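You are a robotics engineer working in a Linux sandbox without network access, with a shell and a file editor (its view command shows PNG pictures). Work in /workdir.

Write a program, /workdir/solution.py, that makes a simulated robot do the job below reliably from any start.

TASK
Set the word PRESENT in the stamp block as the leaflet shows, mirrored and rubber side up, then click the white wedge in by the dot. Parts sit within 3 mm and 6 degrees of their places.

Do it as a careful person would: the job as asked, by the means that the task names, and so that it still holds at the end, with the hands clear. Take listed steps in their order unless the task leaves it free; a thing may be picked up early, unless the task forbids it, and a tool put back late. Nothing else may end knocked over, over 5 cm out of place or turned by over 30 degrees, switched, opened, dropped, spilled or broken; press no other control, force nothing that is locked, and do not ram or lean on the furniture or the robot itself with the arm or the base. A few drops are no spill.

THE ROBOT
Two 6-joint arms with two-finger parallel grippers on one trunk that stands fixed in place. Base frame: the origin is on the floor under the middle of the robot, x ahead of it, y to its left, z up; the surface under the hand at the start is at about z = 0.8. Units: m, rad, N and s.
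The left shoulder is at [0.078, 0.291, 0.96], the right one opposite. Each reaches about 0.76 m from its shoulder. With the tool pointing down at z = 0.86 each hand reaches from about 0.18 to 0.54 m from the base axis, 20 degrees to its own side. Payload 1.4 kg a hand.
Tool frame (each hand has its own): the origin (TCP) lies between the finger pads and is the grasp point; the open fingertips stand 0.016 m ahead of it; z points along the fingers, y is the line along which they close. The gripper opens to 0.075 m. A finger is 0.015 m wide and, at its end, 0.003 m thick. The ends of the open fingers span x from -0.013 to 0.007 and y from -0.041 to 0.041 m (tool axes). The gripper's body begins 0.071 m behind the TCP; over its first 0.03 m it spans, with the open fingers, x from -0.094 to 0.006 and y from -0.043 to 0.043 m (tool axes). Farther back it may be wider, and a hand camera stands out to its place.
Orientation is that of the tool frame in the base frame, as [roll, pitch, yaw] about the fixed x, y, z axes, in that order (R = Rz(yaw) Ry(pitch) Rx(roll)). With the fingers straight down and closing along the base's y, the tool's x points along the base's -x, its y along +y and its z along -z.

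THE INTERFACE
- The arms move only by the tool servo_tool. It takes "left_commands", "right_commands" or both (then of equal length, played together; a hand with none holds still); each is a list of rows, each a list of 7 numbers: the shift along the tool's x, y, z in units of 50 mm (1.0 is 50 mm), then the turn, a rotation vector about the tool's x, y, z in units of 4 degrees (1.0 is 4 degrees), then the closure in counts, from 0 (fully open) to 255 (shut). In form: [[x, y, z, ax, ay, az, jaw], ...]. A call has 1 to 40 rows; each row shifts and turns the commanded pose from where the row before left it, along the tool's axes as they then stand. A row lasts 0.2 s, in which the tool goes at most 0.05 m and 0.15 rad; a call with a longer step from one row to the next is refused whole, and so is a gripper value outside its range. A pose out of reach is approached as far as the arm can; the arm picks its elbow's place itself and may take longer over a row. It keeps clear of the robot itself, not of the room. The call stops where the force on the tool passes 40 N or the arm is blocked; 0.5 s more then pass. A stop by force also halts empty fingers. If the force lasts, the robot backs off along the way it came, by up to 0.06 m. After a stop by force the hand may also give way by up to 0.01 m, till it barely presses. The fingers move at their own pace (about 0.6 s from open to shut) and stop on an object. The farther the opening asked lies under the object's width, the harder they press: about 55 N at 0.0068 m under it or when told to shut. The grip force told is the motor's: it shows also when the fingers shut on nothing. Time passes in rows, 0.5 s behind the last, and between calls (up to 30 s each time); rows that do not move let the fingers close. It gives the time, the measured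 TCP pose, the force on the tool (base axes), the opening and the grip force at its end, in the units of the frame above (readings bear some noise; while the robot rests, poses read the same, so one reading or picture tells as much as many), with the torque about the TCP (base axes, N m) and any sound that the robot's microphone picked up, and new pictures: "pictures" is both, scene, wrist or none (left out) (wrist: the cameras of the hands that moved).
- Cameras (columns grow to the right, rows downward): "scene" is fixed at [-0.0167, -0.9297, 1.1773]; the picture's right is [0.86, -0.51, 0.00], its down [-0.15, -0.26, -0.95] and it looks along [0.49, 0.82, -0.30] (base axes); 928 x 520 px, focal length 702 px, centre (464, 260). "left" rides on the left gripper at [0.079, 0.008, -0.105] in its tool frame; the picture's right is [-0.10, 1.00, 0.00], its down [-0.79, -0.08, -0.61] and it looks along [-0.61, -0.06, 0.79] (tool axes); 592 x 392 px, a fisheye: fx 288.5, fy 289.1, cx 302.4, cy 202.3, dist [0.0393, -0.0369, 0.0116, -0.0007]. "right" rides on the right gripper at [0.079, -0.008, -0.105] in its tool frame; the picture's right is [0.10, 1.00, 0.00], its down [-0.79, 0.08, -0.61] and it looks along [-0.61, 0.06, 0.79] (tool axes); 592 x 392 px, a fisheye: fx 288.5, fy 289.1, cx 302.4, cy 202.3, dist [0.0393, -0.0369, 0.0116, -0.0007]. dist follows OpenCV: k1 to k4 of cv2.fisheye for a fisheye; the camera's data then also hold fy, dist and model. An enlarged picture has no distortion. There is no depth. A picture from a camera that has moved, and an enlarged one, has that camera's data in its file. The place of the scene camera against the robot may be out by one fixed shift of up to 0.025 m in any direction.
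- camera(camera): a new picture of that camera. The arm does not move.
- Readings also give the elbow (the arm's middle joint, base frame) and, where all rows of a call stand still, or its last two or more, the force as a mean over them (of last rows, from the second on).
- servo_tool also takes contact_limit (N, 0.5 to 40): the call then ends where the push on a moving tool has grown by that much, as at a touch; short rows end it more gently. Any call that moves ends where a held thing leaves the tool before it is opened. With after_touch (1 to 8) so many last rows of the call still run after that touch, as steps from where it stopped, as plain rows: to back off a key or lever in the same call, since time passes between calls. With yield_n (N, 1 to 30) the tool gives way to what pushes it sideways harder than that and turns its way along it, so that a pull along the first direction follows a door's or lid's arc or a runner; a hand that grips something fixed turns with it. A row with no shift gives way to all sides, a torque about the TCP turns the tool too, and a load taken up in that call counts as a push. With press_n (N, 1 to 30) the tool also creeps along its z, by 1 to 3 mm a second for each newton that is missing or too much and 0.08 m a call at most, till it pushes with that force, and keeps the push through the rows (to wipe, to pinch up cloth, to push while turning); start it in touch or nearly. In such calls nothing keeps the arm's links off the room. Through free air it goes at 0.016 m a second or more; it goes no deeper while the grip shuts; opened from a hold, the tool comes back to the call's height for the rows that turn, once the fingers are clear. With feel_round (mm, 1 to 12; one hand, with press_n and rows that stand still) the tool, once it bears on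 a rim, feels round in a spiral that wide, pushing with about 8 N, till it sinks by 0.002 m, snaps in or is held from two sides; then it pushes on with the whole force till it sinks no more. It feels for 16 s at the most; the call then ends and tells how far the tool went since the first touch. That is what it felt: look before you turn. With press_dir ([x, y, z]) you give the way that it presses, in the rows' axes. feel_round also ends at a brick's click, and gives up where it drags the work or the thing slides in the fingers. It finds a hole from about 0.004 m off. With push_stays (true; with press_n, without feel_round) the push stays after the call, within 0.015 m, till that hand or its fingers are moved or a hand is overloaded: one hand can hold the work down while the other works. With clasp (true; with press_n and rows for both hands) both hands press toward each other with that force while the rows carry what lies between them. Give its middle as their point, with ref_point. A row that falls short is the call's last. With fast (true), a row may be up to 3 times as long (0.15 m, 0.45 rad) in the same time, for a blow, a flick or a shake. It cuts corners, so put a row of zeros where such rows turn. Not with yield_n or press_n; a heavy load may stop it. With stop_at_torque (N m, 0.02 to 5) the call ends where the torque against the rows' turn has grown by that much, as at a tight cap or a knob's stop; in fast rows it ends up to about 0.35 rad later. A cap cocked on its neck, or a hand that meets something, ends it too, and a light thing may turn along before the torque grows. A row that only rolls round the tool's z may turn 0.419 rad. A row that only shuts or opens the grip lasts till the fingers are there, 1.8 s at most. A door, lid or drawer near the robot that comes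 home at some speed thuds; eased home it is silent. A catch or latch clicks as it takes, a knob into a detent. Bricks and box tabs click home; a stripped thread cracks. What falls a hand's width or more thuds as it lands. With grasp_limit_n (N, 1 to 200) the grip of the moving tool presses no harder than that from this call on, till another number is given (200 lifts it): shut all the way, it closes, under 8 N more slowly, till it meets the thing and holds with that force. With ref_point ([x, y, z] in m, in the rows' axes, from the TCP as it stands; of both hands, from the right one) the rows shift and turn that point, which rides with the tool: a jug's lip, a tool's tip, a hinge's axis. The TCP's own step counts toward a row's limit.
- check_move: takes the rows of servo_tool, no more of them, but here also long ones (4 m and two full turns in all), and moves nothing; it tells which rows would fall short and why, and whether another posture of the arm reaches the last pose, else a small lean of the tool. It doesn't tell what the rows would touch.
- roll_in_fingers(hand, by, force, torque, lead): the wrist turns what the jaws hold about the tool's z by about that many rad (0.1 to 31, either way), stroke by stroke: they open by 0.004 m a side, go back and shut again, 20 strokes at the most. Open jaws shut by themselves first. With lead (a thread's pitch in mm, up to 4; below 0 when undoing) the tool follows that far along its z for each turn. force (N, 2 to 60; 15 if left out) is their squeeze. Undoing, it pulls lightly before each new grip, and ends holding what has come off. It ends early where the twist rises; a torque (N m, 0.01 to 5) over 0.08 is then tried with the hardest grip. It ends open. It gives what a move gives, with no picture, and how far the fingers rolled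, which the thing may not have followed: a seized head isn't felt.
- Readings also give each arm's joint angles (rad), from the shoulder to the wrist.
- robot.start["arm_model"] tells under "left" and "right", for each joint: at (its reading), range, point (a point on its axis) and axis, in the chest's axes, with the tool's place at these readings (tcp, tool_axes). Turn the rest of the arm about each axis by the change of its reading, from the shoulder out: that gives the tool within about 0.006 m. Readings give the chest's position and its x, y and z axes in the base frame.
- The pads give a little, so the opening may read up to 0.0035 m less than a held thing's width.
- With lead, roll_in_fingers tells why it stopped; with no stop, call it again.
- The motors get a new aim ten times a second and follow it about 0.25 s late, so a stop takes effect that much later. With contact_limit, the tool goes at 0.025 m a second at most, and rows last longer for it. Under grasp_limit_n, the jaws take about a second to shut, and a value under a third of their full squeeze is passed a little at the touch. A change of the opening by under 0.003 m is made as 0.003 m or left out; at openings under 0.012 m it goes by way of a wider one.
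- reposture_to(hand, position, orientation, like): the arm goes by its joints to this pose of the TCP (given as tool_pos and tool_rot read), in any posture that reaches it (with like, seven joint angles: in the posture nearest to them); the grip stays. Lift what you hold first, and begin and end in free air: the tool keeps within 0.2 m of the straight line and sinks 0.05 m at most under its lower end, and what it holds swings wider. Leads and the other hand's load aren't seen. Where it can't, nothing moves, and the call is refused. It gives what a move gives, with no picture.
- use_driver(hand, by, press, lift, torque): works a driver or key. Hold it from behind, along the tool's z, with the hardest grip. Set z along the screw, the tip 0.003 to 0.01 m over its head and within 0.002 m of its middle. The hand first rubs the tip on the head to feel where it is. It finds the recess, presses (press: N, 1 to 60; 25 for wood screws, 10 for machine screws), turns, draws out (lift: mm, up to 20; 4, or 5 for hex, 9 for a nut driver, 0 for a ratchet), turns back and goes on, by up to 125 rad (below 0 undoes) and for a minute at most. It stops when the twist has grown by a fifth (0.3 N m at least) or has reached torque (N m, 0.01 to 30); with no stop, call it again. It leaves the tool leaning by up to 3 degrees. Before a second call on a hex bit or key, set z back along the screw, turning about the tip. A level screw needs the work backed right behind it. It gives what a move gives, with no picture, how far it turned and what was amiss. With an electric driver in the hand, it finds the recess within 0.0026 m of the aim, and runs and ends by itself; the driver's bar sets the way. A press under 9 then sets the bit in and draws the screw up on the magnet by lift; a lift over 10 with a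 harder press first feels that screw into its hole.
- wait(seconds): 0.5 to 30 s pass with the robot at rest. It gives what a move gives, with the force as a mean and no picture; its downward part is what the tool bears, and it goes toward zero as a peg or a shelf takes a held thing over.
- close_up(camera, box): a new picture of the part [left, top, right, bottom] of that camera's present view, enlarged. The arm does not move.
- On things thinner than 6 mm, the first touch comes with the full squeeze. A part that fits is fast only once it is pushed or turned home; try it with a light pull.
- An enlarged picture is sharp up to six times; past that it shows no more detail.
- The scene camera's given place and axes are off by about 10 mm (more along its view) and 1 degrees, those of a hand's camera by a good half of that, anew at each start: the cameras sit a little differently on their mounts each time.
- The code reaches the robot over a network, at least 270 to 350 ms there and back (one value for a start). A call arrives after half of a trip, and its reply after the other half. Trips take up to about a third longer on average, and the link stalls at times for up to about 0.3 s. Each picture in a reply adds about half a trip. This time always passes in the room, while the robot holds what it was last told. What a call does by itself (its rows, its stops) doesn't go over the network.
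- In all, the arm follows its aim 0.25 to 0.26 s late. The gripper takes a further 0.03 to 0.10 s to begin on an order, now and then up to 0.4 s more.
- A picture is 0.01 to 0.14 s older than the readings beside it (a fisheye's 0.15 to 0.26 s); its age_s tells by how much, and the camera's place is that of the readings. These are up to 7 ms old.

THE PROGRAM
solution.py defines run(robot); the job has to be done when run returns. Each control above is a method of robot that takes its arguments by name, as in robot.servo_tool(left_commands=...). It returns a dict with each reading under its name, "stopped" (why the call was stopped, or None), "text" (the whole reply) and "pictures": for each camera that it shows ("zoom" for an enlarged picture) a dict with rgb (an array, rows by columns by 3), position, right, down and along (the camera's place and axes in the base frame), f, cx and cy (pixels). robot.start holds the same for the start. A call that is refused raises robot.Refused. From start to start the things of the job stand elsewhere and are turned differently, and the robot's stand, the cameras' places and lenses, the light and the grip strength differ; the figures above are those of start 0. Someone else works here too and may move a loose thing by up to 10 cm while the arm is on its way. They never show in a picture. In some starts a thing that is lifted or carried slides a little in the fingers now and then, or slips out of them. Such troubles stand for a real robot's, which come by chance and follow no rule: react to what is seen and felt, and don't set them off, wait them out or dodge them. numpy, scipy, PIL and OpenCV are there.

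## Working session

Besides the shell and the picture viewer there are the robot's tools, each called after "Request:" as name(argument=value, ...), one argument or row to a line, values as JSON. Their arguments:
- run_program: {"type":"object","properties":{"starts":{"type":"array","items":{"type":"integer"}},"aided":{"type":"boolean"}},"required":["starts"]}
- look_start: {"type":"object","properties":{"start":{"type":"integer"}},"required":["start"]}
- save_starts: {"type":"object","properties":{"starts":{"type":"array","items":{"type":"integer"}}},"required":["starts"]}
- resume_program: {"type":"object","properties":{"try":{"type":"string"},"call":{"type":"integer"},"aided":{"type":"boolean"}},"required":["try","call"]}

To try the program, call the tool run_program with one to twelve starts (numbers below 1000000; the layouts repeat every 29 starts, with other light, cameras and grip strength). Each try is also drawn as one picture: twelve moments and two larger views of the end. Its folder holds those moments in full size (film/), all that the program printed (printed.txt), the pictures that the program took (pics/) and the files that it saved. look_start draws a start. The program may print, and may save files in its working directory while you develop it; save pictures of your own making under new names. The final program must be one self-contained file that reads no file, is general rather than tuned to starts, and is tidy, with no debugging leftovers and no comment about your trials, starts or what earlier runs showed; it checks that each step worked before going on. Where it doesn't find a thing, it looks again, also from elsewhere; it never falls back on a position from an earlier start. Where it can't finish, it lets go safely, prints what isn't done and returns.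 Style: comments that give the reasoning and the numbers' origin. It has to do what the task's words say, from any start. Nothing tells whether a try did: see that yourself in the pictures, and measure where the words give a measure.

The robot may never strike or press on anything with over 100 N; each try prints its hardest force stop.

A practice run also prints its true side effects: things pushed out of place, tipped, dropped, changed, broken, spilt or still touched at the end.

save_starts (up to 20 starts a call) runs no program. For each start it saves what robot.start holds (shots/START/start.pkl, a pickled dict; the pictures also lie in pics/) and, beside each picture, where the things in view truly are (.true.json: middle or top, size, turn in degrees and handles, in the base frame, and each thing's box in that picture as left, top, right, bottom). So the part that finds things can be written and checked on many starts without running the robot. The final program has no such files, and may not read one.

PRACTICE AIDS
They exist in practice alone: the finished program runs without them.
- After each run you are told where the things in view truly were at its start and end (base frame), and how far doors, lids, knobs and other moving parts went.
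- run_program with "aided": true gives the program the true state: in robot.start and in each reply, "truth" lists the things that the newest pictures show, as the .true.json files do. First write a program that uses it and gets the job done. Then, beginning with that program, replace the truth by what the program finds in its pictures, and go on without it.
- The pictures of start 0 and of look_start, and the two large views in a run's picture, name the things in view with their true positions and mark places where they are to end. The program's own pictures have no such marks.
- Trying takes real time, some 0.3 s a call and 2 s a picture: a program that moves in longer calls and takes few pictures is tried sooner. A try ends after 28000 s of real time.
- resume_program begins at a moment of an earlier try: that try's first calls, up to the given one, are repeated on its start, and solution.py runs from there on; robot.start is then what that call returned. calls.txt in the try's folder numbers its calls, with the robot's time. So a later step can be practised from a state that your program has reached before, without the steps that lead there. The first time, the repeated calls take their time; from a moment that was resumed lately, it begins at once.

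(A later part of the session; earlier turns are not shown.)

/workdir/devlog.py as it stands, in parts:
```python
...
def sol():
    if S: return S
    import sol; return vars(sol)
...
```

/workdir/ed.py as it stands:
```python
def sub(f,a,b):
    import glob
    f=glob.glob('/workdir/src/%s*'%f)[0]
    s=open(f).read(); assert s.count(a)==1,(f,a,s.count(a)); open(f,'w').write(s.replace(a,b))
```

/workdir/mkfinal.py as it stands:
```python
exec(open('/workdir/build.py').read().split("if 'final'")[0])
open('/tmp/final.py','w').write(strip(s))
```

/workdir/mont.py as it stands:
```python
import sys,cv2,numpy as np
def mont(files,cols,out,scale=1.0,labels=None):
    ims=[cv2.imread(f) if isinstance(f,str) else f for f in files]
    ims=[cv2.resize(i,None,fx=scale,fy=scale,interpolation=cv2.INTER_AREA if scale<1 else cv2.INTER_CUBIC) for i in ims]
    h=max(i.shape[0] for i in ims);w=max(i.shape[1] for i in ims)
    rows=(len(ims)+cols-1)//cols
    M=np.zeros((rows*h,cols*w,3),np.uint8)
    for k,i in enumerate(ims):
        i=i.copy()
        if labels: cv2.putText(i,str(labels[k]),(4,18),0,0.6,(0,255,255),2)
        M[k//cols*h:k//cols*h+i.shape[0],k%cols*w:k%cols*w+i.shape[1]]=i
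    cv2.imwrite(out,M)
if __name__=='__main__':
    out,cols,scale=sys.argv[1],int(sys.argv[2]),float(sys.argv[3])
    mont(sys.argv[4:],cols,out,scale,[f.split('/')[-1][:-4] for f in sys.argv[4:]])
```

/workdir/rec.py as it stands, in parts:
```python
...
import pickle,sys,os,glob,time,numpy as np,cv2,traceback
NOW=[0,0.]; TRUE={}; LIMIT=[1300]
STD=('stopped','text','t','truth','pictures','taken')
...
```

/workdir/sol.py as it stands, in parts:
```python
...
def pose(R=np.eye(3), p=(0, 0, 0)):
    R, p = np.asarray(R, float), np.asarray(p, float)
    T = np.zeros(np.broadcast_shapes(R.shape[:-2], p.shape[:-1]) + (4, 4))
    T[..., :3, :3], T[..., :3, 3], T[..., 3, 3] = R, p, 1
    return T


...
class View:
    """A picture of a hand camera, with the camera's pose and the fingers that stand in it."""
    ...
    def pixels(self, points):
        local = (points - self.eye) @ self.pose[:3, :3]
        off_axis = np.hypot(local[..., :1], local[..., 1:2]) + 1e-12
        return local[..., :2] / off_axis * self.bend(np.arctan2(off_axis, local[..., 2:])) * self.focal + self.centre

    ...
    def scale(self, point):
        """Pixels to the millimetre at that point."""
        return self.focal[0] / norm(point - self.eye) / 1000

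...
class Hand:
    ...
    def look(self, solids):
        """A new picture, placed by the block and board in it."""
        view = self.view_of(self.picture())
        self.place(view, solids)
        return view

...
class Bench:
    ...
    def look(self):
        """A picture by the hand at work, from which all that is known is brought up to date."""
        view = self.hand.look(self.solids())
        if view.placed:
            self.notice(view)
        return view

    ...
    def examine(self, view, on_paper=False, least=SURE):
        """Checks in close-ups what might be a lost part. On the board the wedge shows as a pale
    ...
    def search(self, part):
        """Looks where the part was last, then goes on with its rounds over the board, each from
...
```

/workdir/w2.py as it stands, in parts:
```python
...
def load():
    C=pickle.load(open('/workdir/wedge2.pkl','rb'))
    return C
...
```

Request:
run_program(
  starts=[100,101,102,103,104,105,106,107,108,109,110,111],
)

```text
start 100: the program ran to its end; ended at 562 s after 359 calls; force stops 0; side effects: none; picture: runs/016_start100/film.png
truly, at the start (base frame, m): orange letter stamp middle [0.404, -0.179, 0.821], turned -177.0 degrees; blue letter stamp middle [0.448, -0.256, 0.821], turned -4.0 degrees; red letter stamp middle [0.333, -0.121, 0.821], turned 62.0 degrees; green letter stamp middle [0.321, -0.232, 0.821], turned -166.0 degrees; red letter stamp middle [0.45, 0.166, 0.821], turned 104.0 degrees; yellow letter stamp middle [0.385, -0.004, 0.821], turned 144.0 degrees; teal letter stamp middle [0.401, 0.044, 0.821], turned 130.0 degrees; locking wedge middle [0.513, -0.166, 0.816], turned 122.0 degrees; stamp leaflet middle [0.41, -0.518, 0.933],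 turned -90.0 degrees; purple letter stamp middle [0.365, 0.13, 0.821], turned -78.0 degrees; gesso jar lid middle [0.588, 0.152, 0.807], turned -90.0 degrees; pink letter stamp middle [0.363, -0.06, 0.821], turned -95.0 degrees; index card middle [0.55, 0.56, 0.801], turned -88.0 degrees; spare spray head middle [0.665, 0.17, 0.808], turned -94.0 degrees; butterfly tissue middle [0.675, 0.225, 0.801], its own corners [[0.579, 0.295, 0.8], [0.674, 0.102, 0.8], [0.756, 0.15, 0.806], [0.758, 0.295, 0.8]], 100% lying open; type board middle [0.425, -0.06, 0.808], turned -90.0 degrees
truly, at the end (base frame, m): orange letter stamp middle [0.456, 0.0, 0.835], turned -90.0 degrees; blue letter stamp middle [0.456, -0.019, 0.835], turned 90.0 degrees; red letter stamp middle [0.455, -0.038, 0.835], turned -90.0 degrees; green letter stamp middle [0.456, -0.053, 0.835], turned -90.0 degrees; red letter stamp middle [0.455, -0.069, 0.835], turned -90.0 degrees; yellow letter stamp middle [0.455, -0.086, 0.835], turned -90.0 degrees; teal letter stamp middle [0.455, -0.104, 0.835], turned -90.0 degrees; locking wedge middle [0.455, -0.121, 0.833], turned 90.0 degrees; stamp leaflet middle [0.41, -0.518, 0.933], turned -90.0 degrees; purple letter stamp middle [0.365, 0.13, 0.821], turned -78.0 degrees; pink letter stamp middle [0.363, -0.06, 0.821], turned -95.0 degrees; type board middle [0.425, -0.06, 0.808], turned -90.0 degrees; stamp block middle [0.455, -0.059, 0.821], turned -90.0 degrees; felt pen middle [0.609, -0.323, 0.806], turned -6.0 degrees; felt pen cap middle [0.616, -0.27, 0.806], turned -6.0 degrees
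PRESENT is set, and the wedge has clicked in.

start 101: the program ran to its end; ended at 649 s after 378 calls; force stops 0; side effects: none; picture: runs/016_start101/film.png
truly, at the start (base frame, m): orange letter stamp middle [0.391, -0.051, 0.821], turned -50.0 degrees; blue letter stamp middle [0.519, -0.114, 0.821], turned 78.0 degrees; red letter stamp middle [0.337, 0.062, 0.821], turned -90.0 degrees; green letter stamp middle [0.365, -0.1, 0.821], turned -100.0 degrees; red letter stamp middle [0.494, 0.335, 0.812], turned 119.0 degrees; yellow letter stamp middle [0.336, 0.18, 0.821], turned -64.0 degrees; teal letter stamp middle [0.392, 0.242, 0.821], turned 8.0 degrees; locking wedge middle [0.436, -0.036, 0.816], turned 104.0 degrees; stamp leaflet middle [0.458, -0.378, 0.933], turned -89.0 degrees; purple letter stamp middle [0.365, 0.28, 0.821], turned -78.0 degrees; pink letter stamp middle [0.363, 0.09, 0.821], turned -95.0 degrees; type board middle [0.425, 0.09, 0.808], turned -90.0 degrees; stamp block middle [0.455, 0.09, 0.821], turned -90.0 degrees; felt pen middle [0.609, -0.173, 0.806], turned -6.0 degrees; crumpled paper towel middle [0.633, -0.409, 0.818], its own corners [[0.614, -0.377, 0.804], [0.605, -0.425, 0.809], [0.67, -0.419, 0.804], [0.673, -0.389, 0.824]], 41% lying open; gesso jar lid middle [0.588, 0.302, 0.807], turned -90.0 degrees
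truly, at the end (base frame, m): orange letter stamp middle [0.454, 0.15, 0.835], turned -90.0 degrees; blue letter stamp middle [0.455, 0.131, 0.835], turned -90.0 degrees; red letter stamp middle [0.455, 0.112, 0.835], turned -90.0 degrees; green letter stamp middle [0.455, 0.097, 0.835], turned -90.0 degrees; red letter stamp middle [0.455, 0.081, 0.835], turned -90.0 degrees; yellow letter stamp middle [0.455, 0.064, 0.835], turned -90.0 degrees; teal letter stamp middle [0.455, 0.046, 0.835], turned -90.0 degrees; locking wedge middle [0.455, 0.029, 0.833], turned -91.0 degrees; purple letter stamp middle [0.365, 0.28, 0.821], turned -78.0 degrees; stamp leaflet middle [0.458, -0.378, 0.933], turned -89.0 degrees; pink letter stamp middle [0.363, 0.09, 0.821], turned -95.0 degrees; type board middle [0.425, 0.09, 0.808], turned -90.0 degrees; stamp block middle [0.455, 0.091, 0.821], turned -90.0 degrees; gesso jar lid middle [0.588, 0.302, 0.807], turned -90.0 degrees
PRESENT is set, and the wedge has clicked in.

start 102: the program ran to its end; ended at 602 s after 374 calls; force stops 0; side effects: none; picture: runs/016_start102/film.png
truly, at the start (base frame, m): orange letter stamp middle [0.42, -0.045, 0.821], turned -82.0 degrees; blue letter stamp middle [0.558, -0.058, 0.811], turned -79.0 degrees; red letter stamp middle [0.397, 0.013, 0.821], turned -106.0 degrees; green letter stamp middle [0.399, -0.081, 0.821], turned 108.0 degrees; red letter stamp middle [0.49, 0.244, 0.821], turned -53.0 degrees; yellow letter stamp middle [0.356, 0.125, 0.821], turned -1.0 degrees; teal letter stamp middle [0.42, 0.225, 0.821], turned -97.0 degrees; locking wedge middle [0.485, -0.042, 0.819], turned -86.0 degrees; purple letter stamp middle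 [0.365, 0.28, 0.821], turned -78.0 degrees; stamp leaflet middle [0.394, -0.392, 0.933], turned -86.0 degrees; pink letter stamp middle [0.363, 0.09, 0.821], turned -95.0 degrees; type board middle [0.425, 0.09, 0.808], turned -90.0 degrees; stamp block middle [0.455, 0.09, 0.821], turned -90.0 degrees; round brush middle [0.39, -0.685, 0.804], turned 95.0 degrees; gesso jar lid middle [0.588, 0.302, 0.807], turned -90.0 degrees; gesso jar middle [0.638, 0.222, 0.843], turned -90.0 degrees
truly, at the end (base frame, m): orange letter stamp middle [0.455, 0.15, 0.835], turned -90.0 degrees; blue letter stamp middle [0.455, 0.131, 0.835], turned -90.0 degrees; red letter stamp middle [0.455, 0.112, 0.835], turned -90.0 degrees; green letter stamp middle [0.455, 0.097, 0.835], turned -90.0 degrees; red letter stamp middle [0.454, 0.081, 0.835], turned -90.0 degrees; yellow letter stamp middle [0.455, 0.064, 0.835], turned -90.0 degrees; teal letter stamp middle [0.455, 0.046, 0.835], turned -90.0 degrees; locking wedge middle [0.455, 0.029, 0.833], turned -90.0 degrees; stamp leaflet middle [0.394, -0.392, 0.933], turned -86.0 degrees; purple letter stamp middle [0.365, 0.28, 0.821], turned -78.0 degrees; pink letter stamp middle [0.363, 0.09, 0.821], turned -95.0 degrees; type board middle [0.425, 0.09, 0.808], turned -90.0 degrees; stamp block middle [0.455, 0.091, 0.821], turned -90.0 degrees; gesso jar lid middle [0.588, 0.302, 0.807], turned -90.0 degrees
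PRESENT is set, and the wedge has clicked in.

start 103: the program ran to its end; ended at 595 s after 380 calls; force stops 0; side effects: none; picture: runs/016_start103/film.png
truly, at the start (base frame, m): orange letter stamp middle [0.47, -0.245, 0.821], turned -82.0 degrees; blue letter stamp middle [0.487, -0.299, 0.821], turned 121.0 degrees; red letter stamp middle [0.447, -0.202, 0.821], turned 142.0 degrees; green letter stamp middle [0.395, -0.353, 0.812], turned -54.0 degrees; red letter stamp middle [0.536, 0.091, 0.821], turned -56.0 degrees; yellow letter stamp middle [0.375, 0.007, 0.821], turned 5.0 degrees; teal letter stamp middle [0.469, 0.052, 0.821], turned -95.0 degrees; locking wedge middle [0.571, -0.277, 0.816], turned -168.0 degrees; pink letter stamp middle [0.413, -0.11, 0.821], turned -95.0 degrees; type board middle [0.475, -0.11, 0.808], turned -90.0 degrees; stamp block middle [0.505, -0.11, 0.821], turned -90.0 degrees; purple letter stamp middle [0.415, 0.08, 0.821], turned -78.0 degrees; felt pen cap middle [0.666, -0.32, 0.806], turned -6.0 degrees; index card middle [0.6, 0.51, 0.801], turned -88.0 degrees; felt pen middle [0.659, -0.373, 0.806], turned -6.0 degrees; stamp leaflet middle [0.474, -0.624, 0.933], turned -91.0 degrees
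truly, at the end (base frame, m): orange letter stamp middle [0.506, -0.05, 0.835], turned -90.0 degrees; blue letter stamp middle [0.506, -0.07, 0.835], turned -90.0 degrees; red letter stamp middle [0.506, -0.119, 0.835], turned -90.0 degrees; green letter stamp middle [0.506, -0.104, 0.835], turned -90.0 degrees; red letter stamp middle [0.505, -0.088, 0.835], turned -90.0 degrees; yellow letter stamp middle [0.506, -0.137, 0.835], turned -90.0 degrees; teal letter stamp middle [0.506, -0.155, 0.835], turned -90.0 degrees; locking wedge middle [0.505, -0.171, 0.833], turned -90.0 degrees; pink letter stamp middle [0.413, -0.11, 0.821], turned -95.0 degrees; purple letter stamp middle [0.415, 0.08, 0.821], turned -78.0 degrees; type board middle [0.475, -0.11, 0.808], turned -90.0 degrees; stamp leaflet middle [0.474, -0.624, 0.933], turned -91.0 degrees; stamp block middle [0.505, -0.11, 0.821], turned -90.0 degrees
truly, parts that move: journal cover turns from 0 (shut) to 180 (open) degrees: 180 at the start, 180 to 180 on the way, 180 at the end
PRESENT is set, and the wedge has clicked in.

start 104: the program ran to its end; ended at 1845 s after 932 calls; force stops 0; side effects: none; picture: runs/016_start104/film.png
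truly, at the start (base frame, m): orange letter stamp middle [0.475, -0.175, 0.821], turned 140.0 degrees; blue letter stamp middle [0.595, -0.265, 0.816], turned 139.0 degrees; red letter stamp middle [0.381, -0.119, 0.821], turned -56.0 degrees; green letter stamp middle [0.453, -0.303, 0.812], turned 88.0 degrees; red letter stamp middle [0.491, 0.129, 0.821], turned -100.0 degrees; yellow letter stamp middle [0.357, 0.054, 0.812], turned 160.0 degrees; teal letter stamp middle [0.47, 0.075, 0.821], turned -97.0 degrees; locking wedge middle [0.589, -0.225, 0.812], turned -1.0 degrees; purple letter stamp middle [0.415, 0.13, 0.821], turned -78.0 degrees; stamp leaflet middle [0.505, -0.544, 0.933], turned -93.0 degrees; gesso jar lid middle [0.638, 0.152, 0.807], turned -90.0 degrees; pink letter stamp middle [0.413, -0.06, 0.821], turned -95.0 degrees
truly, at the end (base frame, m): orange letter stamp middle [0.505, 0.0, 0.835], turned -90.0 degrees; blue letter stamp middle [0.505, -0.019, 0.835], turned -90.0 degrees; red letter stamp middle [0.505, -0.069, 0.835], turned -90.0 degrees; green letter stamp middle [0.505, -0.053, 0.835], turned -90.0 degrees; red letter stamp middle [0.505, -0.038, 0.835], turned -90.0 degrees; yellow letter stamp middle [0.505, -0.086, 0.835], turned -90.0 degrees; teal letter stamp middle [0.505, -0.104, 0.835], turned -90.0 degrees; locking wedge middle [0.505, -0.121, 0.833], turned -89.0 degrees; purple letter stamp middle [0.415, 0.13, 0.821], turned -78.0 degrees; stamp leaflet middle [0.505, -0.544, 0.933], turned -93.0 degrees; pink letter stamp middle [0.413, -0.06, 0.821], turned -95.0 degrees; type board middle [0.475, -0.06, 0.808], turned -90.0 degrees; stamp block middle [0.505, -0.059, 0.821], turned -90.0 degrees
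truly, parts that move: journal cover turns from 0 (shut) to 180 (open) degrees: 180 at the start, 180 to 180 on the way, 180 at the end
PRESENT is set, and the wedge has clicked in.

start 105: the program ran to its end; ended at 782 s after 458 calls; force stops 0; side effects: none; picture: runs/016_start105/film.png
truly, at the start (base frame, m): orange letter stamp middle [0.487, -0.1, 0.821], turned 93.0 degrees; red letter stamp middle [0.443, -0.038, 0.821], turned -20.0 degrees; green letter stamp middle [0.451, -0.18, 0.821], turned -146.0 degrees; red letter stamp middle [0.552, 0.23, 0.821], turned -160.0 degrees; yellow letter stamp middle [0.428, 0.113, 0.821], turned 151.0 degrees; teal letter stamp middle [0.493, 0.161, 0.821], turned 36.0 degrees; locking wedge middle [0.575, -0.059, 0.816], turned -15.0 degrees; stamp leaflet middle [0.493, -0.423, 0.933], turned -93.0 degrees; purple letter stamp middle [0.415, 0.23, 0.821], turned -78.0 degrees; pink letter stamp middle [0.413, 0.04, 0.821], turned -95.0 degrees; type board middle [0.475, 0.04, 0.808], turned -90.0 degrees; stamp block middle [0.505, 0.04, 0.821], turned -90.0 degrees; round brush middle [0.44, -0.735, 0.804], turned 95.0 degrees; gesso jar lid middle [0.638, 0.252, 0.807], turned -90.0 degrees; gesso jar middle [0.688, 0.172, 0.843], turned -90.0 degrees; mop brush middle [0.44, -0.784, 0.807], turned -87.0 degrees
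truly, at the end (base frame, m): orange letter stamp middle [0.506, 0.1, 0.835], turned -90.0 degrees; blue letter stamp middle [0.505, 0.081, 0.835], turned -90.0 degrees; red letter stamp middle [0.505, 0.062, 0.835], turned -90.0 degrees; green letter stamp middle [0.505, 0.047, 0.835], turned -90.0 degrees; red letter stamp middle [0.505, 0.031, 0.835], turned -90.0 degrees; yellow letter stamp middle [0.505, 0.014, 0.835], turned -90.0 degrees; teal letter stamp middle [0.505, -0.004, 0.835], turned -90.0 degrees; locking wedge middle [0.505, -0.021, 0.833], turned -91.0 degrees; purple letter stamp middle [0.415, 0.23, 0.821], turned -78.0 degrees; stamp leaflet middle [0.493, -0.423, 0.933], turned -93.0 degrees; pink letter stamp middle [0.413, 0.04, 0.821], turned -95.0 degrees; type board middle [0.475, 0.04, 0.808], turned -90.0 degrees; stamp block middle [0.505, 0.04, 0.821], turned -90.0 degrees
PRESENT is set, and the wedge has clicked in.

start 106: the program ran to its end; ended at 732 s after 444 calls; force stops 0; side effects: none; picture: runs/016_start106/film.png
truly, at the start (base frame, m): orange letter stamp middle [0.435, -0.139, 0.821], turned 41.0 degrees; blue letter stamp middle [0.49, -0.261, 0.81], turned -31.0 degrees; red letter stamp middle [0.393, -0.086, 0.821], turned 12.0 degrees; green letter stamp middle [0.306, -0.238, 0.812], turned -13.0 degrees; red letter stamp middle [0.488, 0.202, 0.821], turned 111.0 degrees; yellow letter stamp middle [0.388, 0.031, 0.821], turned 171.0 degrees; teal letter stamp middle [0.437, 0.112, 0.821], turned -2.0 degrees; locking wedge middle [0.513, -0.15, 0.816], turned -139.0 degrees; purple letter stamp middle [0.365, 0.18, 0.821], turned -78.0 degrees; stamp leaflet middle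 [0.44, -0.519, 0.933], turned -93.0 degrees; pink letter stamp middle [0.363, -0.01, 0.821], turned -95.0 degrees; felt pen middle [0.609, -0.273, 0.806], turned -6.0 degrees; type board middle [0.425, -0.01, 0.808], turned -90.0 degrees; stamp block middle [0.455, -0.01, 0.821], turned -90.0 degrees; felt pen cap middle [0.616, -0.22, 0.806], turned -6.0 degrees; gesso jar lid middle [0.588, 0.202, 0.807], turned -90.0 degrees
truly, at the end (base frame, m): orange letter stamp middle [0.455, 0.05, 0.835], turned -90.0 degrees; blue letter stamp middle [0.455, 0.031, 0.835], turned 90.0 degrees; red letter stamp middle [0.455, -0.019, 0.835], turned -90.0 degrees; green letter stamp middle [0.455, -0.003, 0.835], turned -90.0 degrees; red letter stamp middle [0.455, 0.012, 0.835], turned -90.0 degrees; yellow letter stamp middle [0.455, -0.036, 0.835], turned -90.0 degrees; teal letter stamp middle [0.455, -0.054, 0.835], turned -90.0 degrees; locking wedge middle [0.455, -0.071, 0.833], turned -91.0 degrees; purple letter stamp middle [0.365, 0.18, 0.821], turned -78.0 degrees; stamp leaflet middle [0.44, -0.519, 0.933], turned -93.0 degrees; pink letter stamp middle [0.363, -0.01, 0.821], turned -95.0 degrees; gesso jar lid middle [0.588, 0.202, 0.807], turned -90.0 degrees; type board middle [0.425, -0.01, 0.808], turned -90.0 degrees; felt pen middle [0.609, -0.273, 0.806], turned -6.0 degrees; stamp block middle [0.455, -0.009, 0.821], turned -90.0 degrees
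PRESENT is set, and the wedge has clicked in.

start 107: the program ran to its end; ended at 797 s after 464 calls; force stops 0; side effects: none; picture: runs/016_start107/film.png
truly, at the start (base frame, m): orange letter stamp middle [0.445, -0.183, 0.821], turned -27.0 degrees; blue letter stamp middle [0.54, -0.268, 0.811], turned 20.0 degrees; red letter stamp middle [0.328, -0.07, 0.821], turned 37.0 degrees; green letter stamp middle [0.381, -0.266, 0.807], turned -46.0 degrees; red letter stamp middle [0.498, 0.18, 0.821], turned -132.0 degrees; yellow letter stamp middle [0.395, 0.058, 0.821], turned 107.0 degrees; teal letter stamp middle [0.439, 0.125, 0.821], turned -127.0 degrees; locking wedge middle [0.506, -0.115, 0.816], turned -13.0 degrees; stamp leaflet middle [0.401, -0.524, 0.933], turned -93.0 degrees; purple letter stamp middle [0.365, 0.18, 0.821], turned -78.0 degrees; pink letter stamp middle [0.363, -0.01, 0.821], turned -95.0 degrees; type board middle [0.425, -0.01, 0.808], turned -90.0 degrees; stamp block middle [0.455, -0.01, 0.821], turned -90.0 degrees; gesso jar lid middle [0.588, 0.202, 0.807], turned -90.0 degrees; round brush middle [0.39, -0.785, 0.804], turned 95.0 degrees; crumpled paper towel middle [0.632, -0.509, 0.818], its own corners [[0.614, -0.477, 0.804], [0.605, -0.525, 0.809], [0.67, -0.519, 0.804], [0.673, -0.49, 0.824]], 41% lying open
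truly, at the end (base frame, m): orange letter stamp middle [0.455, 0.049, 0.835], turned -90.0 degrees; blue letter stamp middle [0.455, 0.03, 0.835], turned 90.0 degrees; red letter stamp middle [0.455, 0.011, 0.835], turned -90.0 degrees; green letter stamp middle [0.455, -0.004, 0.835], turned -90.0 degrees; red letter stamp middle [0.455, -0.02, 0.835], turned -90.0 degrees; yellow letter stamp middle [0.455, -0.037, 0.835], turned -90.0 degrees; teal letter stamp middle [0.455, -0.055, 0.835], turned -90.0 degrees; locking wedge middle [0.455, -0.072, 0.833], turned -91.0 degrees; purple letter stamp middle [0.365, 0.18, 0.821], turned -78.0 degrees; stamp leaflet middle [0.401, -0.524, 0.933], turned -93.0 degrees; pink letter stamp middle [0.363, -0.01, 0.821], turned -95.0 degrees; type board middle [0.425, -0.01, 0.808], turned -90.0 degrees; gesso jar lid middle [0.588, 0.202, 0.807], turned -90.0 degrees; felt pen middle [0.609, -0.273, 0.806], turned -6.0 degrees; stamp block middle [0.455, -0.01, 0.821], turned -90.0 degrees
PRESENT is set, and the wedge has clicked in.

start 108: the program ran to its end; ended at 666 s after 393 calls; force stops 0; side effects: none; picture: runs/016_start108/film.png
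truly, at the start (base frame, m): orange letter stamp middle [0.382, -0.089, 0.821], turned -169.0 degrees; blue letter stamp middle [0.504, -0.214, 0.821], turned 119.0 degrees; red letter stamp middle [0.299, -0.05, 0.808], turned -170.0 degrees; green letter stamp middle [0.344, -0.215, 0.821], turned -2.0 degrees; red letter stamp middle [0.459, 0.218, 0.821], turned -64.0 degrees; yellow letter stamp middle [0.339, 0.08, 0.821], turned -141.0 degrees; teal letter stamp middle [0.419, 0.114, 0.821], turned -26.0 degrees; locking wedge middle [0.538, -0.139, 0.812], turned 6.0 degrees; felt pen middle [0.609, -0.273, 0.806], turned -6.0 degrees; felt pen cap middle [0.616, -0.22, 0.806], turned -6.0 degrees; bottom masking tape strip middle [0.709, -0.283, 0.81], its own corners [[0.697, -0.191, 0.81], [0.699, -0.375, 0.81], [0.722, -0.375, 0.81], [0.719, -0.191, 0.81]], 100% lying open; stamp leaflet middle [0.402, -0.501, 0.933], turned -81.0 degrees; purple letter stamp middle [0.365, 0.18, 0.821], turned -78.0 degrees; crumpled paper towel middle [0.633, -0.509, 0.818], its own corners [[0.614, -0.477, 0.804], [0.605, -0.525, 0.809], [0.67, -0.519, 0.804], [0.673, -0.489, 0.824]], 41% lying open; pink letter stamp middle [0.363, -0.01, 0.821], turned -95.0 degrees; stamp block middle [0.455, -0.01, 0.821], turned -90.0 degrees
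truly, at the end (base frame, m): orange letter stamp middle [0.455, 0.051, 0.835], turned -90.0 degrees; blue letter stamp middle [0.455, 0.031, 0.835], turned -90.0 degrees; red letter stamp middle [0.455, 0.013, 0.835], turned -90.0 degrees; green letter stamp middle [0.455, -0.003, 0.835], turned -90.0 degrees; red letter stamp middle [0.455, -0.018, 0.835], turned -90.0 degrees; yellow letter stamp middle [0.455, -0.036, 0.835], turned -90.0 degrees; teal letter stamp middle [0.455, -0.054, 0.835], turned -90.0 degrees; locking wedge middle [0.455, -0.07, 0.833], turned -90.0 degrees; stamp leaflet middle [0.402, -0.501, 0.933], turned -81.0 degrees; purple letter stamp middle [0.365, 0.181, 0.821], turned -78.0 degrees; pink letter stamp middle [0.363, -0.009, 0.821], turned -95.0 degrees; type board middle [0.425, -0.009, 0.808], turned -90.0 degrees; felt pen middle [0.609, -0.273, 0.806], turned -6.0 degrees; gesso jar lid middle [0.588, 0.202, 0.807], turned -90.0 degrees; stamp block middle [0.455, -0.009, 0.821], turned -90.0 degrees
PRESENT is set, and the wedge has clicked in.

start 109: the program ran to its end; ended at 663 s after 399 calls; force stops 0; side effects: none; picture: runs/016_start109/film.png
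truly, at the start (base frame, m): orange letter stamp middle [0.478, -0.057, 0.821], turned -46.0 degrees; blue letter stamp middle [0.579, -0.154, 0.812], turned -83.0 degrees; red letter stamp middle [0.4, 0.043, 0.821], turned -130.0 degrees; green letter stamp middle [0.438, -0.104, 0.821], turned 102.0 degrees; red letter stamp middle [0.557, 0.35, 0.811], turned -173.0 degrees; yellow letter stamp middle [0.391, 0.125, 0.821], turned -180.0 degrees; teal letter stamp middle [0.47, 0.225, 0.821], turned -97.0 degrees; locking wedge middle [0.544, -0.066, 0.816], turned 50.0 degrees; stamp leaflet middle [0.497, -0.4, 0.933], turned -86.0 degrees; purple letter stamp middle [0.415, 0.28, 0.821], turned -78.0 degrees; pink letter stamp middle [0.413, 0.09, 0.821], turned -95.0 degrees; type board middle [0.475, 0.09, 0.808], turned -90.0 degrees; stamp block middle [0.505, 0.09, 0.821], turned -90.0 degrees; felt pen middle [0.659, -0.173, 0.806], turned -6.0 degrees; crumpled paper towel middle [0.683, -0.409, 0.818], its own corners [[0.664, -0.377, 0.804], [0.655, -0.425, 0.809], [0.72, -0.419, 0.804], [0.723, -0.389, 0.824]], 41% lying open; gesso jar lid middle [0.638, 0.302, 0.807], turned -90.0 degrees
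truly, at the end (base frame, m): orange letter stamp middle [0.504, 0.15, 0.835], turned -90.0 degrees; blue letter stamp middle [0.504, 0.131, 0.835], turned -90.0 degrees; red letter stamp middle [0.505, 0.081, 0.835], turned -90.0 degrees; green letter stamp middle [0.505, 0.097, 0.835], turned -90.0 degrees; red letter stamp middle [0.505, 0.112, 0.835], turned -90.0 degrees; yellow letter stamp middle [0.504, 0.064, 0.835], turned -90.0 degrees; teal letter stamp middle [0.504, 0.046, 0.835], turned -90.0 degrees; locking wedge middle [0.505, 0.029, 0.833], turned 90.0 degrees; purple letter stamp middle [0.415, 0.28, 0.821], turned -78.0 degrees; stamp leaflet middle [0.497, -0.4, 0.933], turned -86.0 degrees; pink letter stamp middle [0.413, 0.09, 0.821], turned -95.0 degrees; type board middle [0.475, 0.09, 0.808], turned -90.0 degrees; stamp block middle [0.505, 0.091, 0.821], turned -90.0 degrees
PRESENT is set, and the wedge has clicked in.

start 110: the program ran to its end; ended at 826 s after 494 calls; force stops 0; side effects: none; picture: runs/016_start110/film.png
truly, at the start (base frame, m): orange letter stamp middle [0.509, -0.204, 0.821], turned 40.0 degrees; blue letter stamp middle [0.538, -0.252, 0.821], turned -155.0 degrees; red letter stamp middle [0.464, -0.118, 0.821], turned 123.0 degrees; green letter stamp middle [0.43, -0.238, 0.821], turned -8.0 degrees; red letter stamp middle [0.607, 0.133, 0.821], turned -89.0 degrees; yellow letter stamp middle [0.445, -0.023, 0.821], turned 102.0 degrees; teal letter stamp middle [0.511, 0.109, 0.821], turned -136.0 degrees; locking wedge middle [0.561, -0.207, 0.816], turned 175.0 degrees; purple letter stamp middle [0.465, 0.13, 0.821], turned -78.0 degrees; stamp leaflet middle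 [0.532, -0.548, 0.933], turned -91.0 degrees; pink letter stamp middle [0.463, -0.06, 0.821], turned -95.0 degrees
truly, at the end (base frame, m): orange letter stamp middle [0.556, 0.0, 0.835], turned -90.0 degrees; blue letter stamp middle [0.556, -0.019, 0.835], turned 90.0 degrees; red letter stamp middle [0.556, -0.038, 0.835], turned -90.0 degrees; green letter stamp middle [0.556, -0.053, 0.835], turned -90.0 degrees; red letter stamp middle [0.556, -0.069, 0.835], turned -90.0 degrees; yellow letter stamp middle [0.556, -0.086, 0.835], turned -90.0 degrees; teal letter stamp middle [0.555, -0.104, 0.835], turned -90.0 degrees; locking wedge middle [0.556, -0.121, 0.833], turned -90.0 degrees; purple letter stamp middle [0.465, 0.13, 0.821], turned -78.0 degrees; stamp leaflet middle [0.532, -0.548, 0.933], turned -91.0 degrees; pink letter stamp middle [0.463, -0.06, 0.821], turned -95.0 degrees
PRESENT is set, and the wedge has clicked in.

start 111: the program ran to its end; ended at 712 s after 454 calls; force stops 0; side effects: none; picture: runs/016_start111/film.png
truly, at the start (base frame, m): orange letter stamp middle [0.47, -0.145, 0.821], turned -82.0 degrees; blue letter stamp middle [0.574, -0.171, 0.821], turned 178.0 degrees; red letter stamp middle [0.384, -0.106, 0.821], turned 148.0 degrees; green letter stamp middle [0.342, -0.218, 0.811], turned -75.0 degrees; red letter stamp middle [0.473, 0.233, 0.812], turned 178.0 degrees; yellow letter stamp middle [0.447, 0.039, 0.821], turned -77.0 degrees; teal letter stamp middle [0.478, 0.153, 0.821], turned 17.0 degrees; locking wedge middle [0.518, -0.126, 0.816], turned 103.0 degrees; purple letter stamp middle [0.415, 0.18, 0.821], turned -78.0 degrees; stamp leaflet middle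 [0.475, -0.486, 0.933], turned -99.0 degrees; pink letter stamp middle [0.413, -0.01, 0.821], turned -95.0 degrees; type board middle [0.475, -0.01, 0.808], turned -90.0 degrees; stamp block middle [0.505, -0.01, 0.821], turned -90.0 degrees; gesso jar lid middle [0.638, 0.202, 0.807], turned -90.0 degrees; round brush middle [0.44, -0.785, 0.804], turned 95.0 degrees; gesso jar middle [0.688, 0.122, 0.843], turned -90.0 degrees
truly, at the end (base frame, m): orange letter stamp middle [0.506, 0.05, 0.835], turned -90.0 degrees; blue letter stamp middle [0.506, 0.031, 0.835], turned -90.0 degrees; red letter stamp middle [0.506, 0.012, 0.835], turned -90.0 degrees; green letter stamp middle [0.505, -0.003, 0.835], turned -90.0 degrees; red letter stamp middle [0.505, -0.019, 0.835], turned -90.0 degrees; yellow letter stamp middle [0.505, -0.036, 0.835], turned -90.0 degrees; teal letter stamp middle [0.505, -0.054, 0.835], turned -90.0 degrees; locking wedge middle [0.505, -0.071, 0.833], turned -90.0 degrees; stamp leaflet middle [0.475, -0.486, 0.933], turned -99.0 degrees; purple letter stamp middle [0.415, 0.18, 0.821], turned -78.0 degrees; pink letter stamp middle [0.413, -0.01, 0.821], turned -95.0 degrees
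PRESENT is set, and the wedge has clicked in.
```

View /workdir/runs/016_start104/film.png

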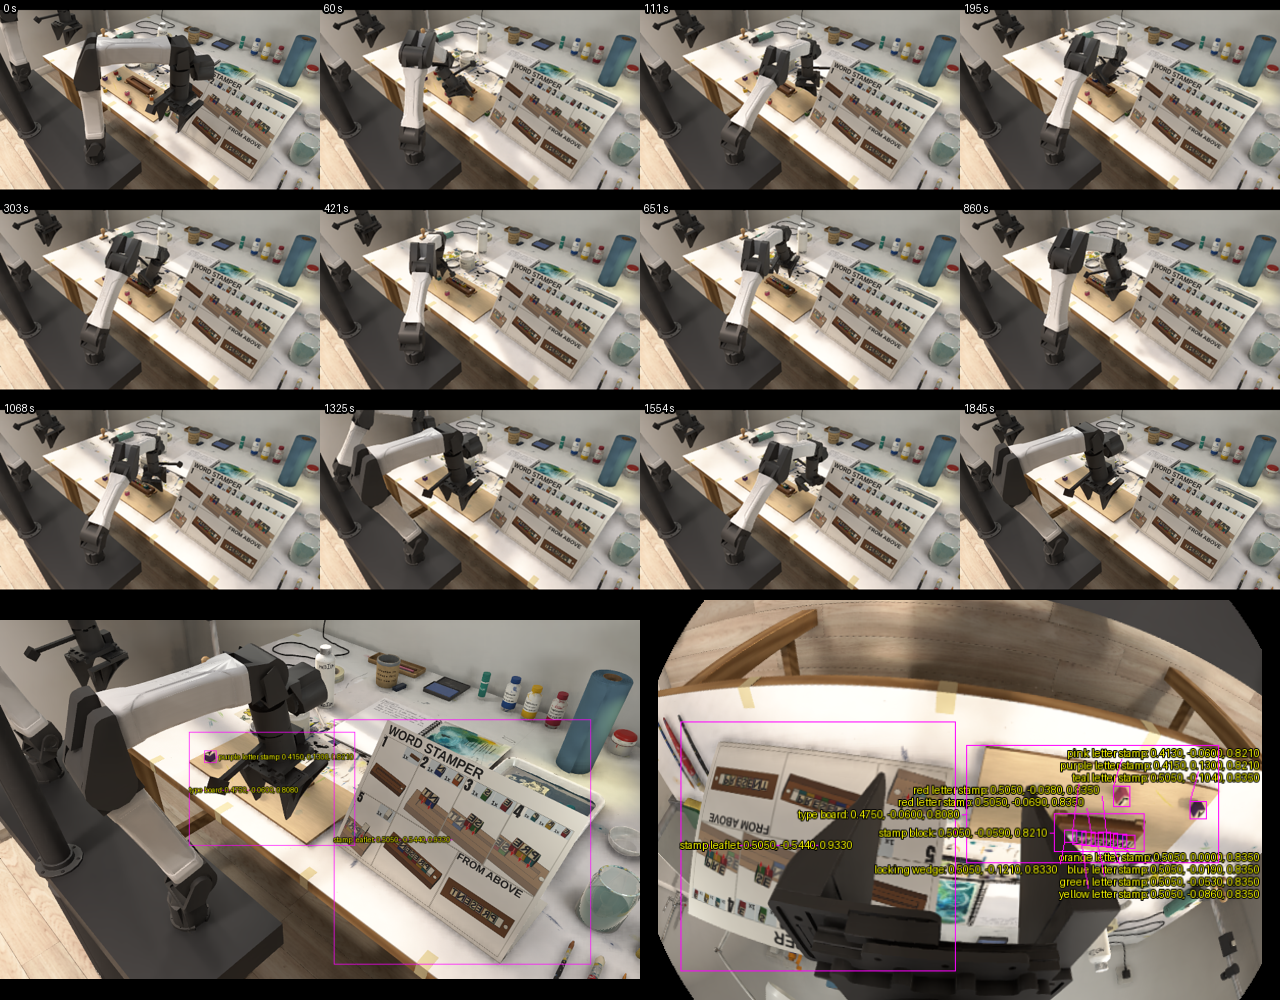

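```bash
cd /workdir; ls shots/0/pics; python3 -c "
import json
for t in json.load(open('shots/0/pics/000_left.true.json'))[:12] if isinstance(json.load(open('shots/0/pics/000_left.true.json')),list) else json.load(open('shots/0/pics/000_left.true.json')).items(): print(t)
" | cut -c1-400; ls runs/016_start104; ls runs/016_start104/pics | wc -l
```

```text
000_left.json
000_left.png
000_left.true.json
000_right.json
000_right.png
000_right.true.json
000_scene.json
000_scene.png
000_scene.true.json
('time_s', 0.0)
('things', [{'name': 'orange letter stamp', 'centre': [0.482, -0.13, 0.821], 'size': [0.018, 0.022, 0.024], 'yaw': 176.0, 'tilt': 0, 'foot_top_z': [0.809, 0.833], 'box': [134, 213, 153, 231]}, {'name': 'blue letter stamp', 'centre': [0.534, -0.205, 0.816], 'size': [0.021, 0.022, 0.024], 'yaw': 43.0, 'tilt': 21, 'foot_top_z': [0.799, 0.833], 'box': [118, 233, 135, 251]}, {'name': 'red letter stamp'
calls.txt
film
film.png
pics
printed.txt
solution.py
1358
```

```bash
cd /workdir/runs/016_start104; head -30 calls.txt | cut -c1-200; ls pics | sed -n 1,20p | tr '\n' ' '; cat pics/$(ls pics | grep zoom.json | head -1) | head -c 600
```

```text
1 0.9 s reposture_to
2 3.2 s servo_tool
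3 4.2 s reposture_to
4 7.0 s servo_tool
5 8.4 s servo_tool
6 8.7 s camera
7 10.2 s servo_tool
8 10.5 s camera
9 14.2 s servo_tool
10 14.6 s camera
11 15.2 s camera
12 24.2 s servo_tool
13 24.5 s camera
14 28.4 s close_up
15 29.6 s close_up
16 30.7 s close_up
17 31.8 s close_up
18 32.6 s close_up
19 37.7 s servo_tool
20 41.2 s servo_tool
21 41.5 s camera
22 43.6 s close_up
23 44.3 s close_up
24 45.2 s close_up
25 46.8 s close_up
26 50.5 s servo_tool
27 50.9 s camera
28 53.5 s close_up
29 60.1 s servo_tool
30 60.4 s camera
000_left.json 000_left.png 000_right.json 000_right.png 000_scene.json 000_scene.png 007_left.json 007_left.png 009_right.json 009_right.png 012_left.json 012_left.png 013_right.json 013_right.png 016_left.json 016_left.png 017_zoom.json 017_zoom.png 018_zoom.json 018_zoom.png {"position": [0.3457, 0.1053, 1.0444], "right": [0.6258, 0.7799, 0.0096], "down": [0.5003, -0.4108, 0.7622], "along": [0.5984, -0.4722, -0.6472], "f": 1107.9, "cx": 1135.8, "cy": 147.1, "age_s": 0.176}
```

```bash
cd /workdir; python3 - <<'E'
from ed import sub
sub('9','''            self.examine(self.look())
        return True
''','''            self.examine(self.look())
        # Either E will do for either place; they are taken from right to left.
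        first, second = (part for part in self.stamps if part.name == "E")
        for part in (first, second):
            if part.lost:
                self.search(part)
        if first.pose[1, 3] > second.pose[1, 3]:
            first.pose, second.pose, first.detail, second.detail = second.pose, first.pose, second.detail, first.detail
        return True
''')
E
python3 build.py dev; cp sol.py sol_017.py; python3 mkfinal.py; python3 lint.py /tmp/final.py; awk 'length>120{print FNR": "$0}' /tmp/final.py; sed -i 's/LIMIT=\[1300\]/LIMIT=[1500]/' rec.py
python3 - <<'E'
import glob,cv2,numpy as np
from mont import mont
fs=sorted(glob.glob('runs/016_start104/pics/*_zoom.png'),key=lambda f:int(f.split('/')[-1].split('_')[0]))
print(len(fs))
sel=fs[20:260:3]
mont([cv2.resize(cv2.imread(f),(130,130),interpolation=cv2.INTER_AREA) for f in sel],10,'m1.png',1.0,[f.split('/')[-1].split('_')[0] for f in sel])
E
```

```text
unused globals {'run'}
unused attrs set()
unknown attrs set()
long lines []
509
```

View /workdir/m1.png

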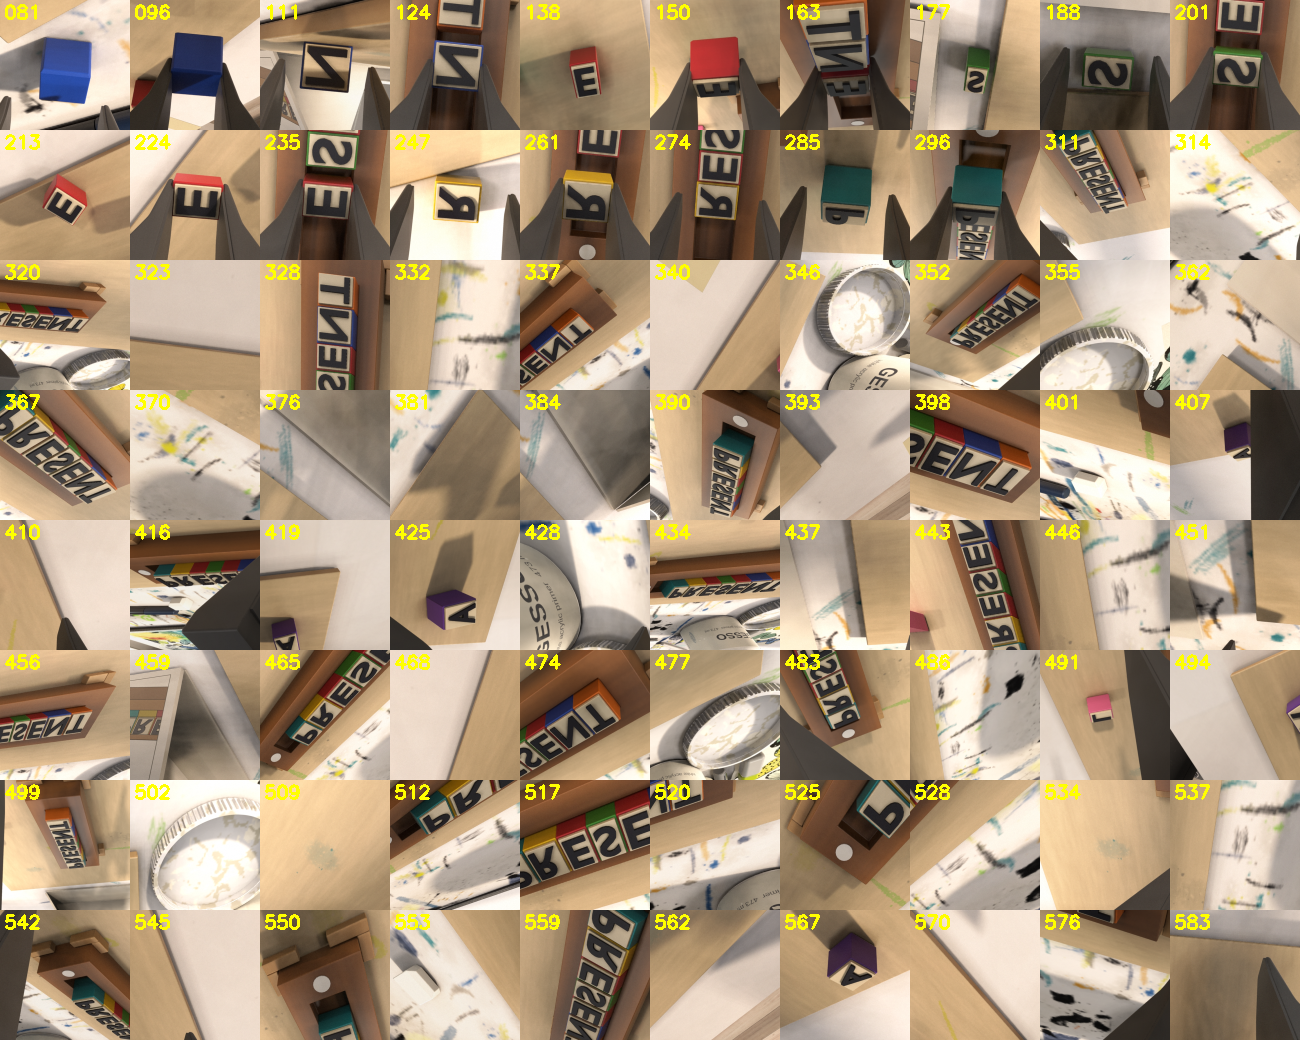

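```bash
cd /workdir; cat > crop104.py <<'E'
import glob,cv2,json,numpy as np,sys
from mont import mont
import sol
d=sys.argv[1]; P=np.array([float(a) for a in sys.argv[2:5]]); lo,hi=int(sys.argv[5]),int(sys.argv[6]); kind=sys.argv[7]
fs=sorted(glob.glob('runs/%s/pics/*.png'%d),key=lambda f:int(f.split('/')[-1].split('_')[0]))
ims=[];lab=[]
for f in fs:
    n=int(f.split('/')[-1].split('_')[0])
    if not lo<=n<=hi or 'scene' in f or ('zoom' in f)!=(kind=='zoom'): continue
    j=json.load(open(f[:-3]+'json')); im=cv2.imread(f); j['rgb']=im
    if 'zoom' not in f: j.setdefault('model','fisheye')
    V=sol.View(j,sol.pose(np.c_[j['right'],j['down'],j['along']],j['position']),[])
    c=V.pixels(P[None])[0]
    if not (0<c[0]<im.shape[1] and 0<c[1]<im.shape[0]) or (P-V.eye)@V.pose[:3,2]<0.02: continue
    r=V.scale(P)*45; k=80/r
    ims.append(cv2.warpAffine(im,np.array([[k,0,80-k*c[0]],[0,k,80-k*c[1]]]),(160,160),flags=cv2.INTER_CUBIC)); lab.append(n)
print(len(ims)); mont(ims[:63],9,'m1.png',1.0,lab[:63])
E
python3 crop104.py 016_start104 .589 -.225 .812 0 900 wide; cp m1.png m2.png;  python3 crop104.py 016_start104 .589 -.225 .812 300 900 zoom
```

```text
116
42
```

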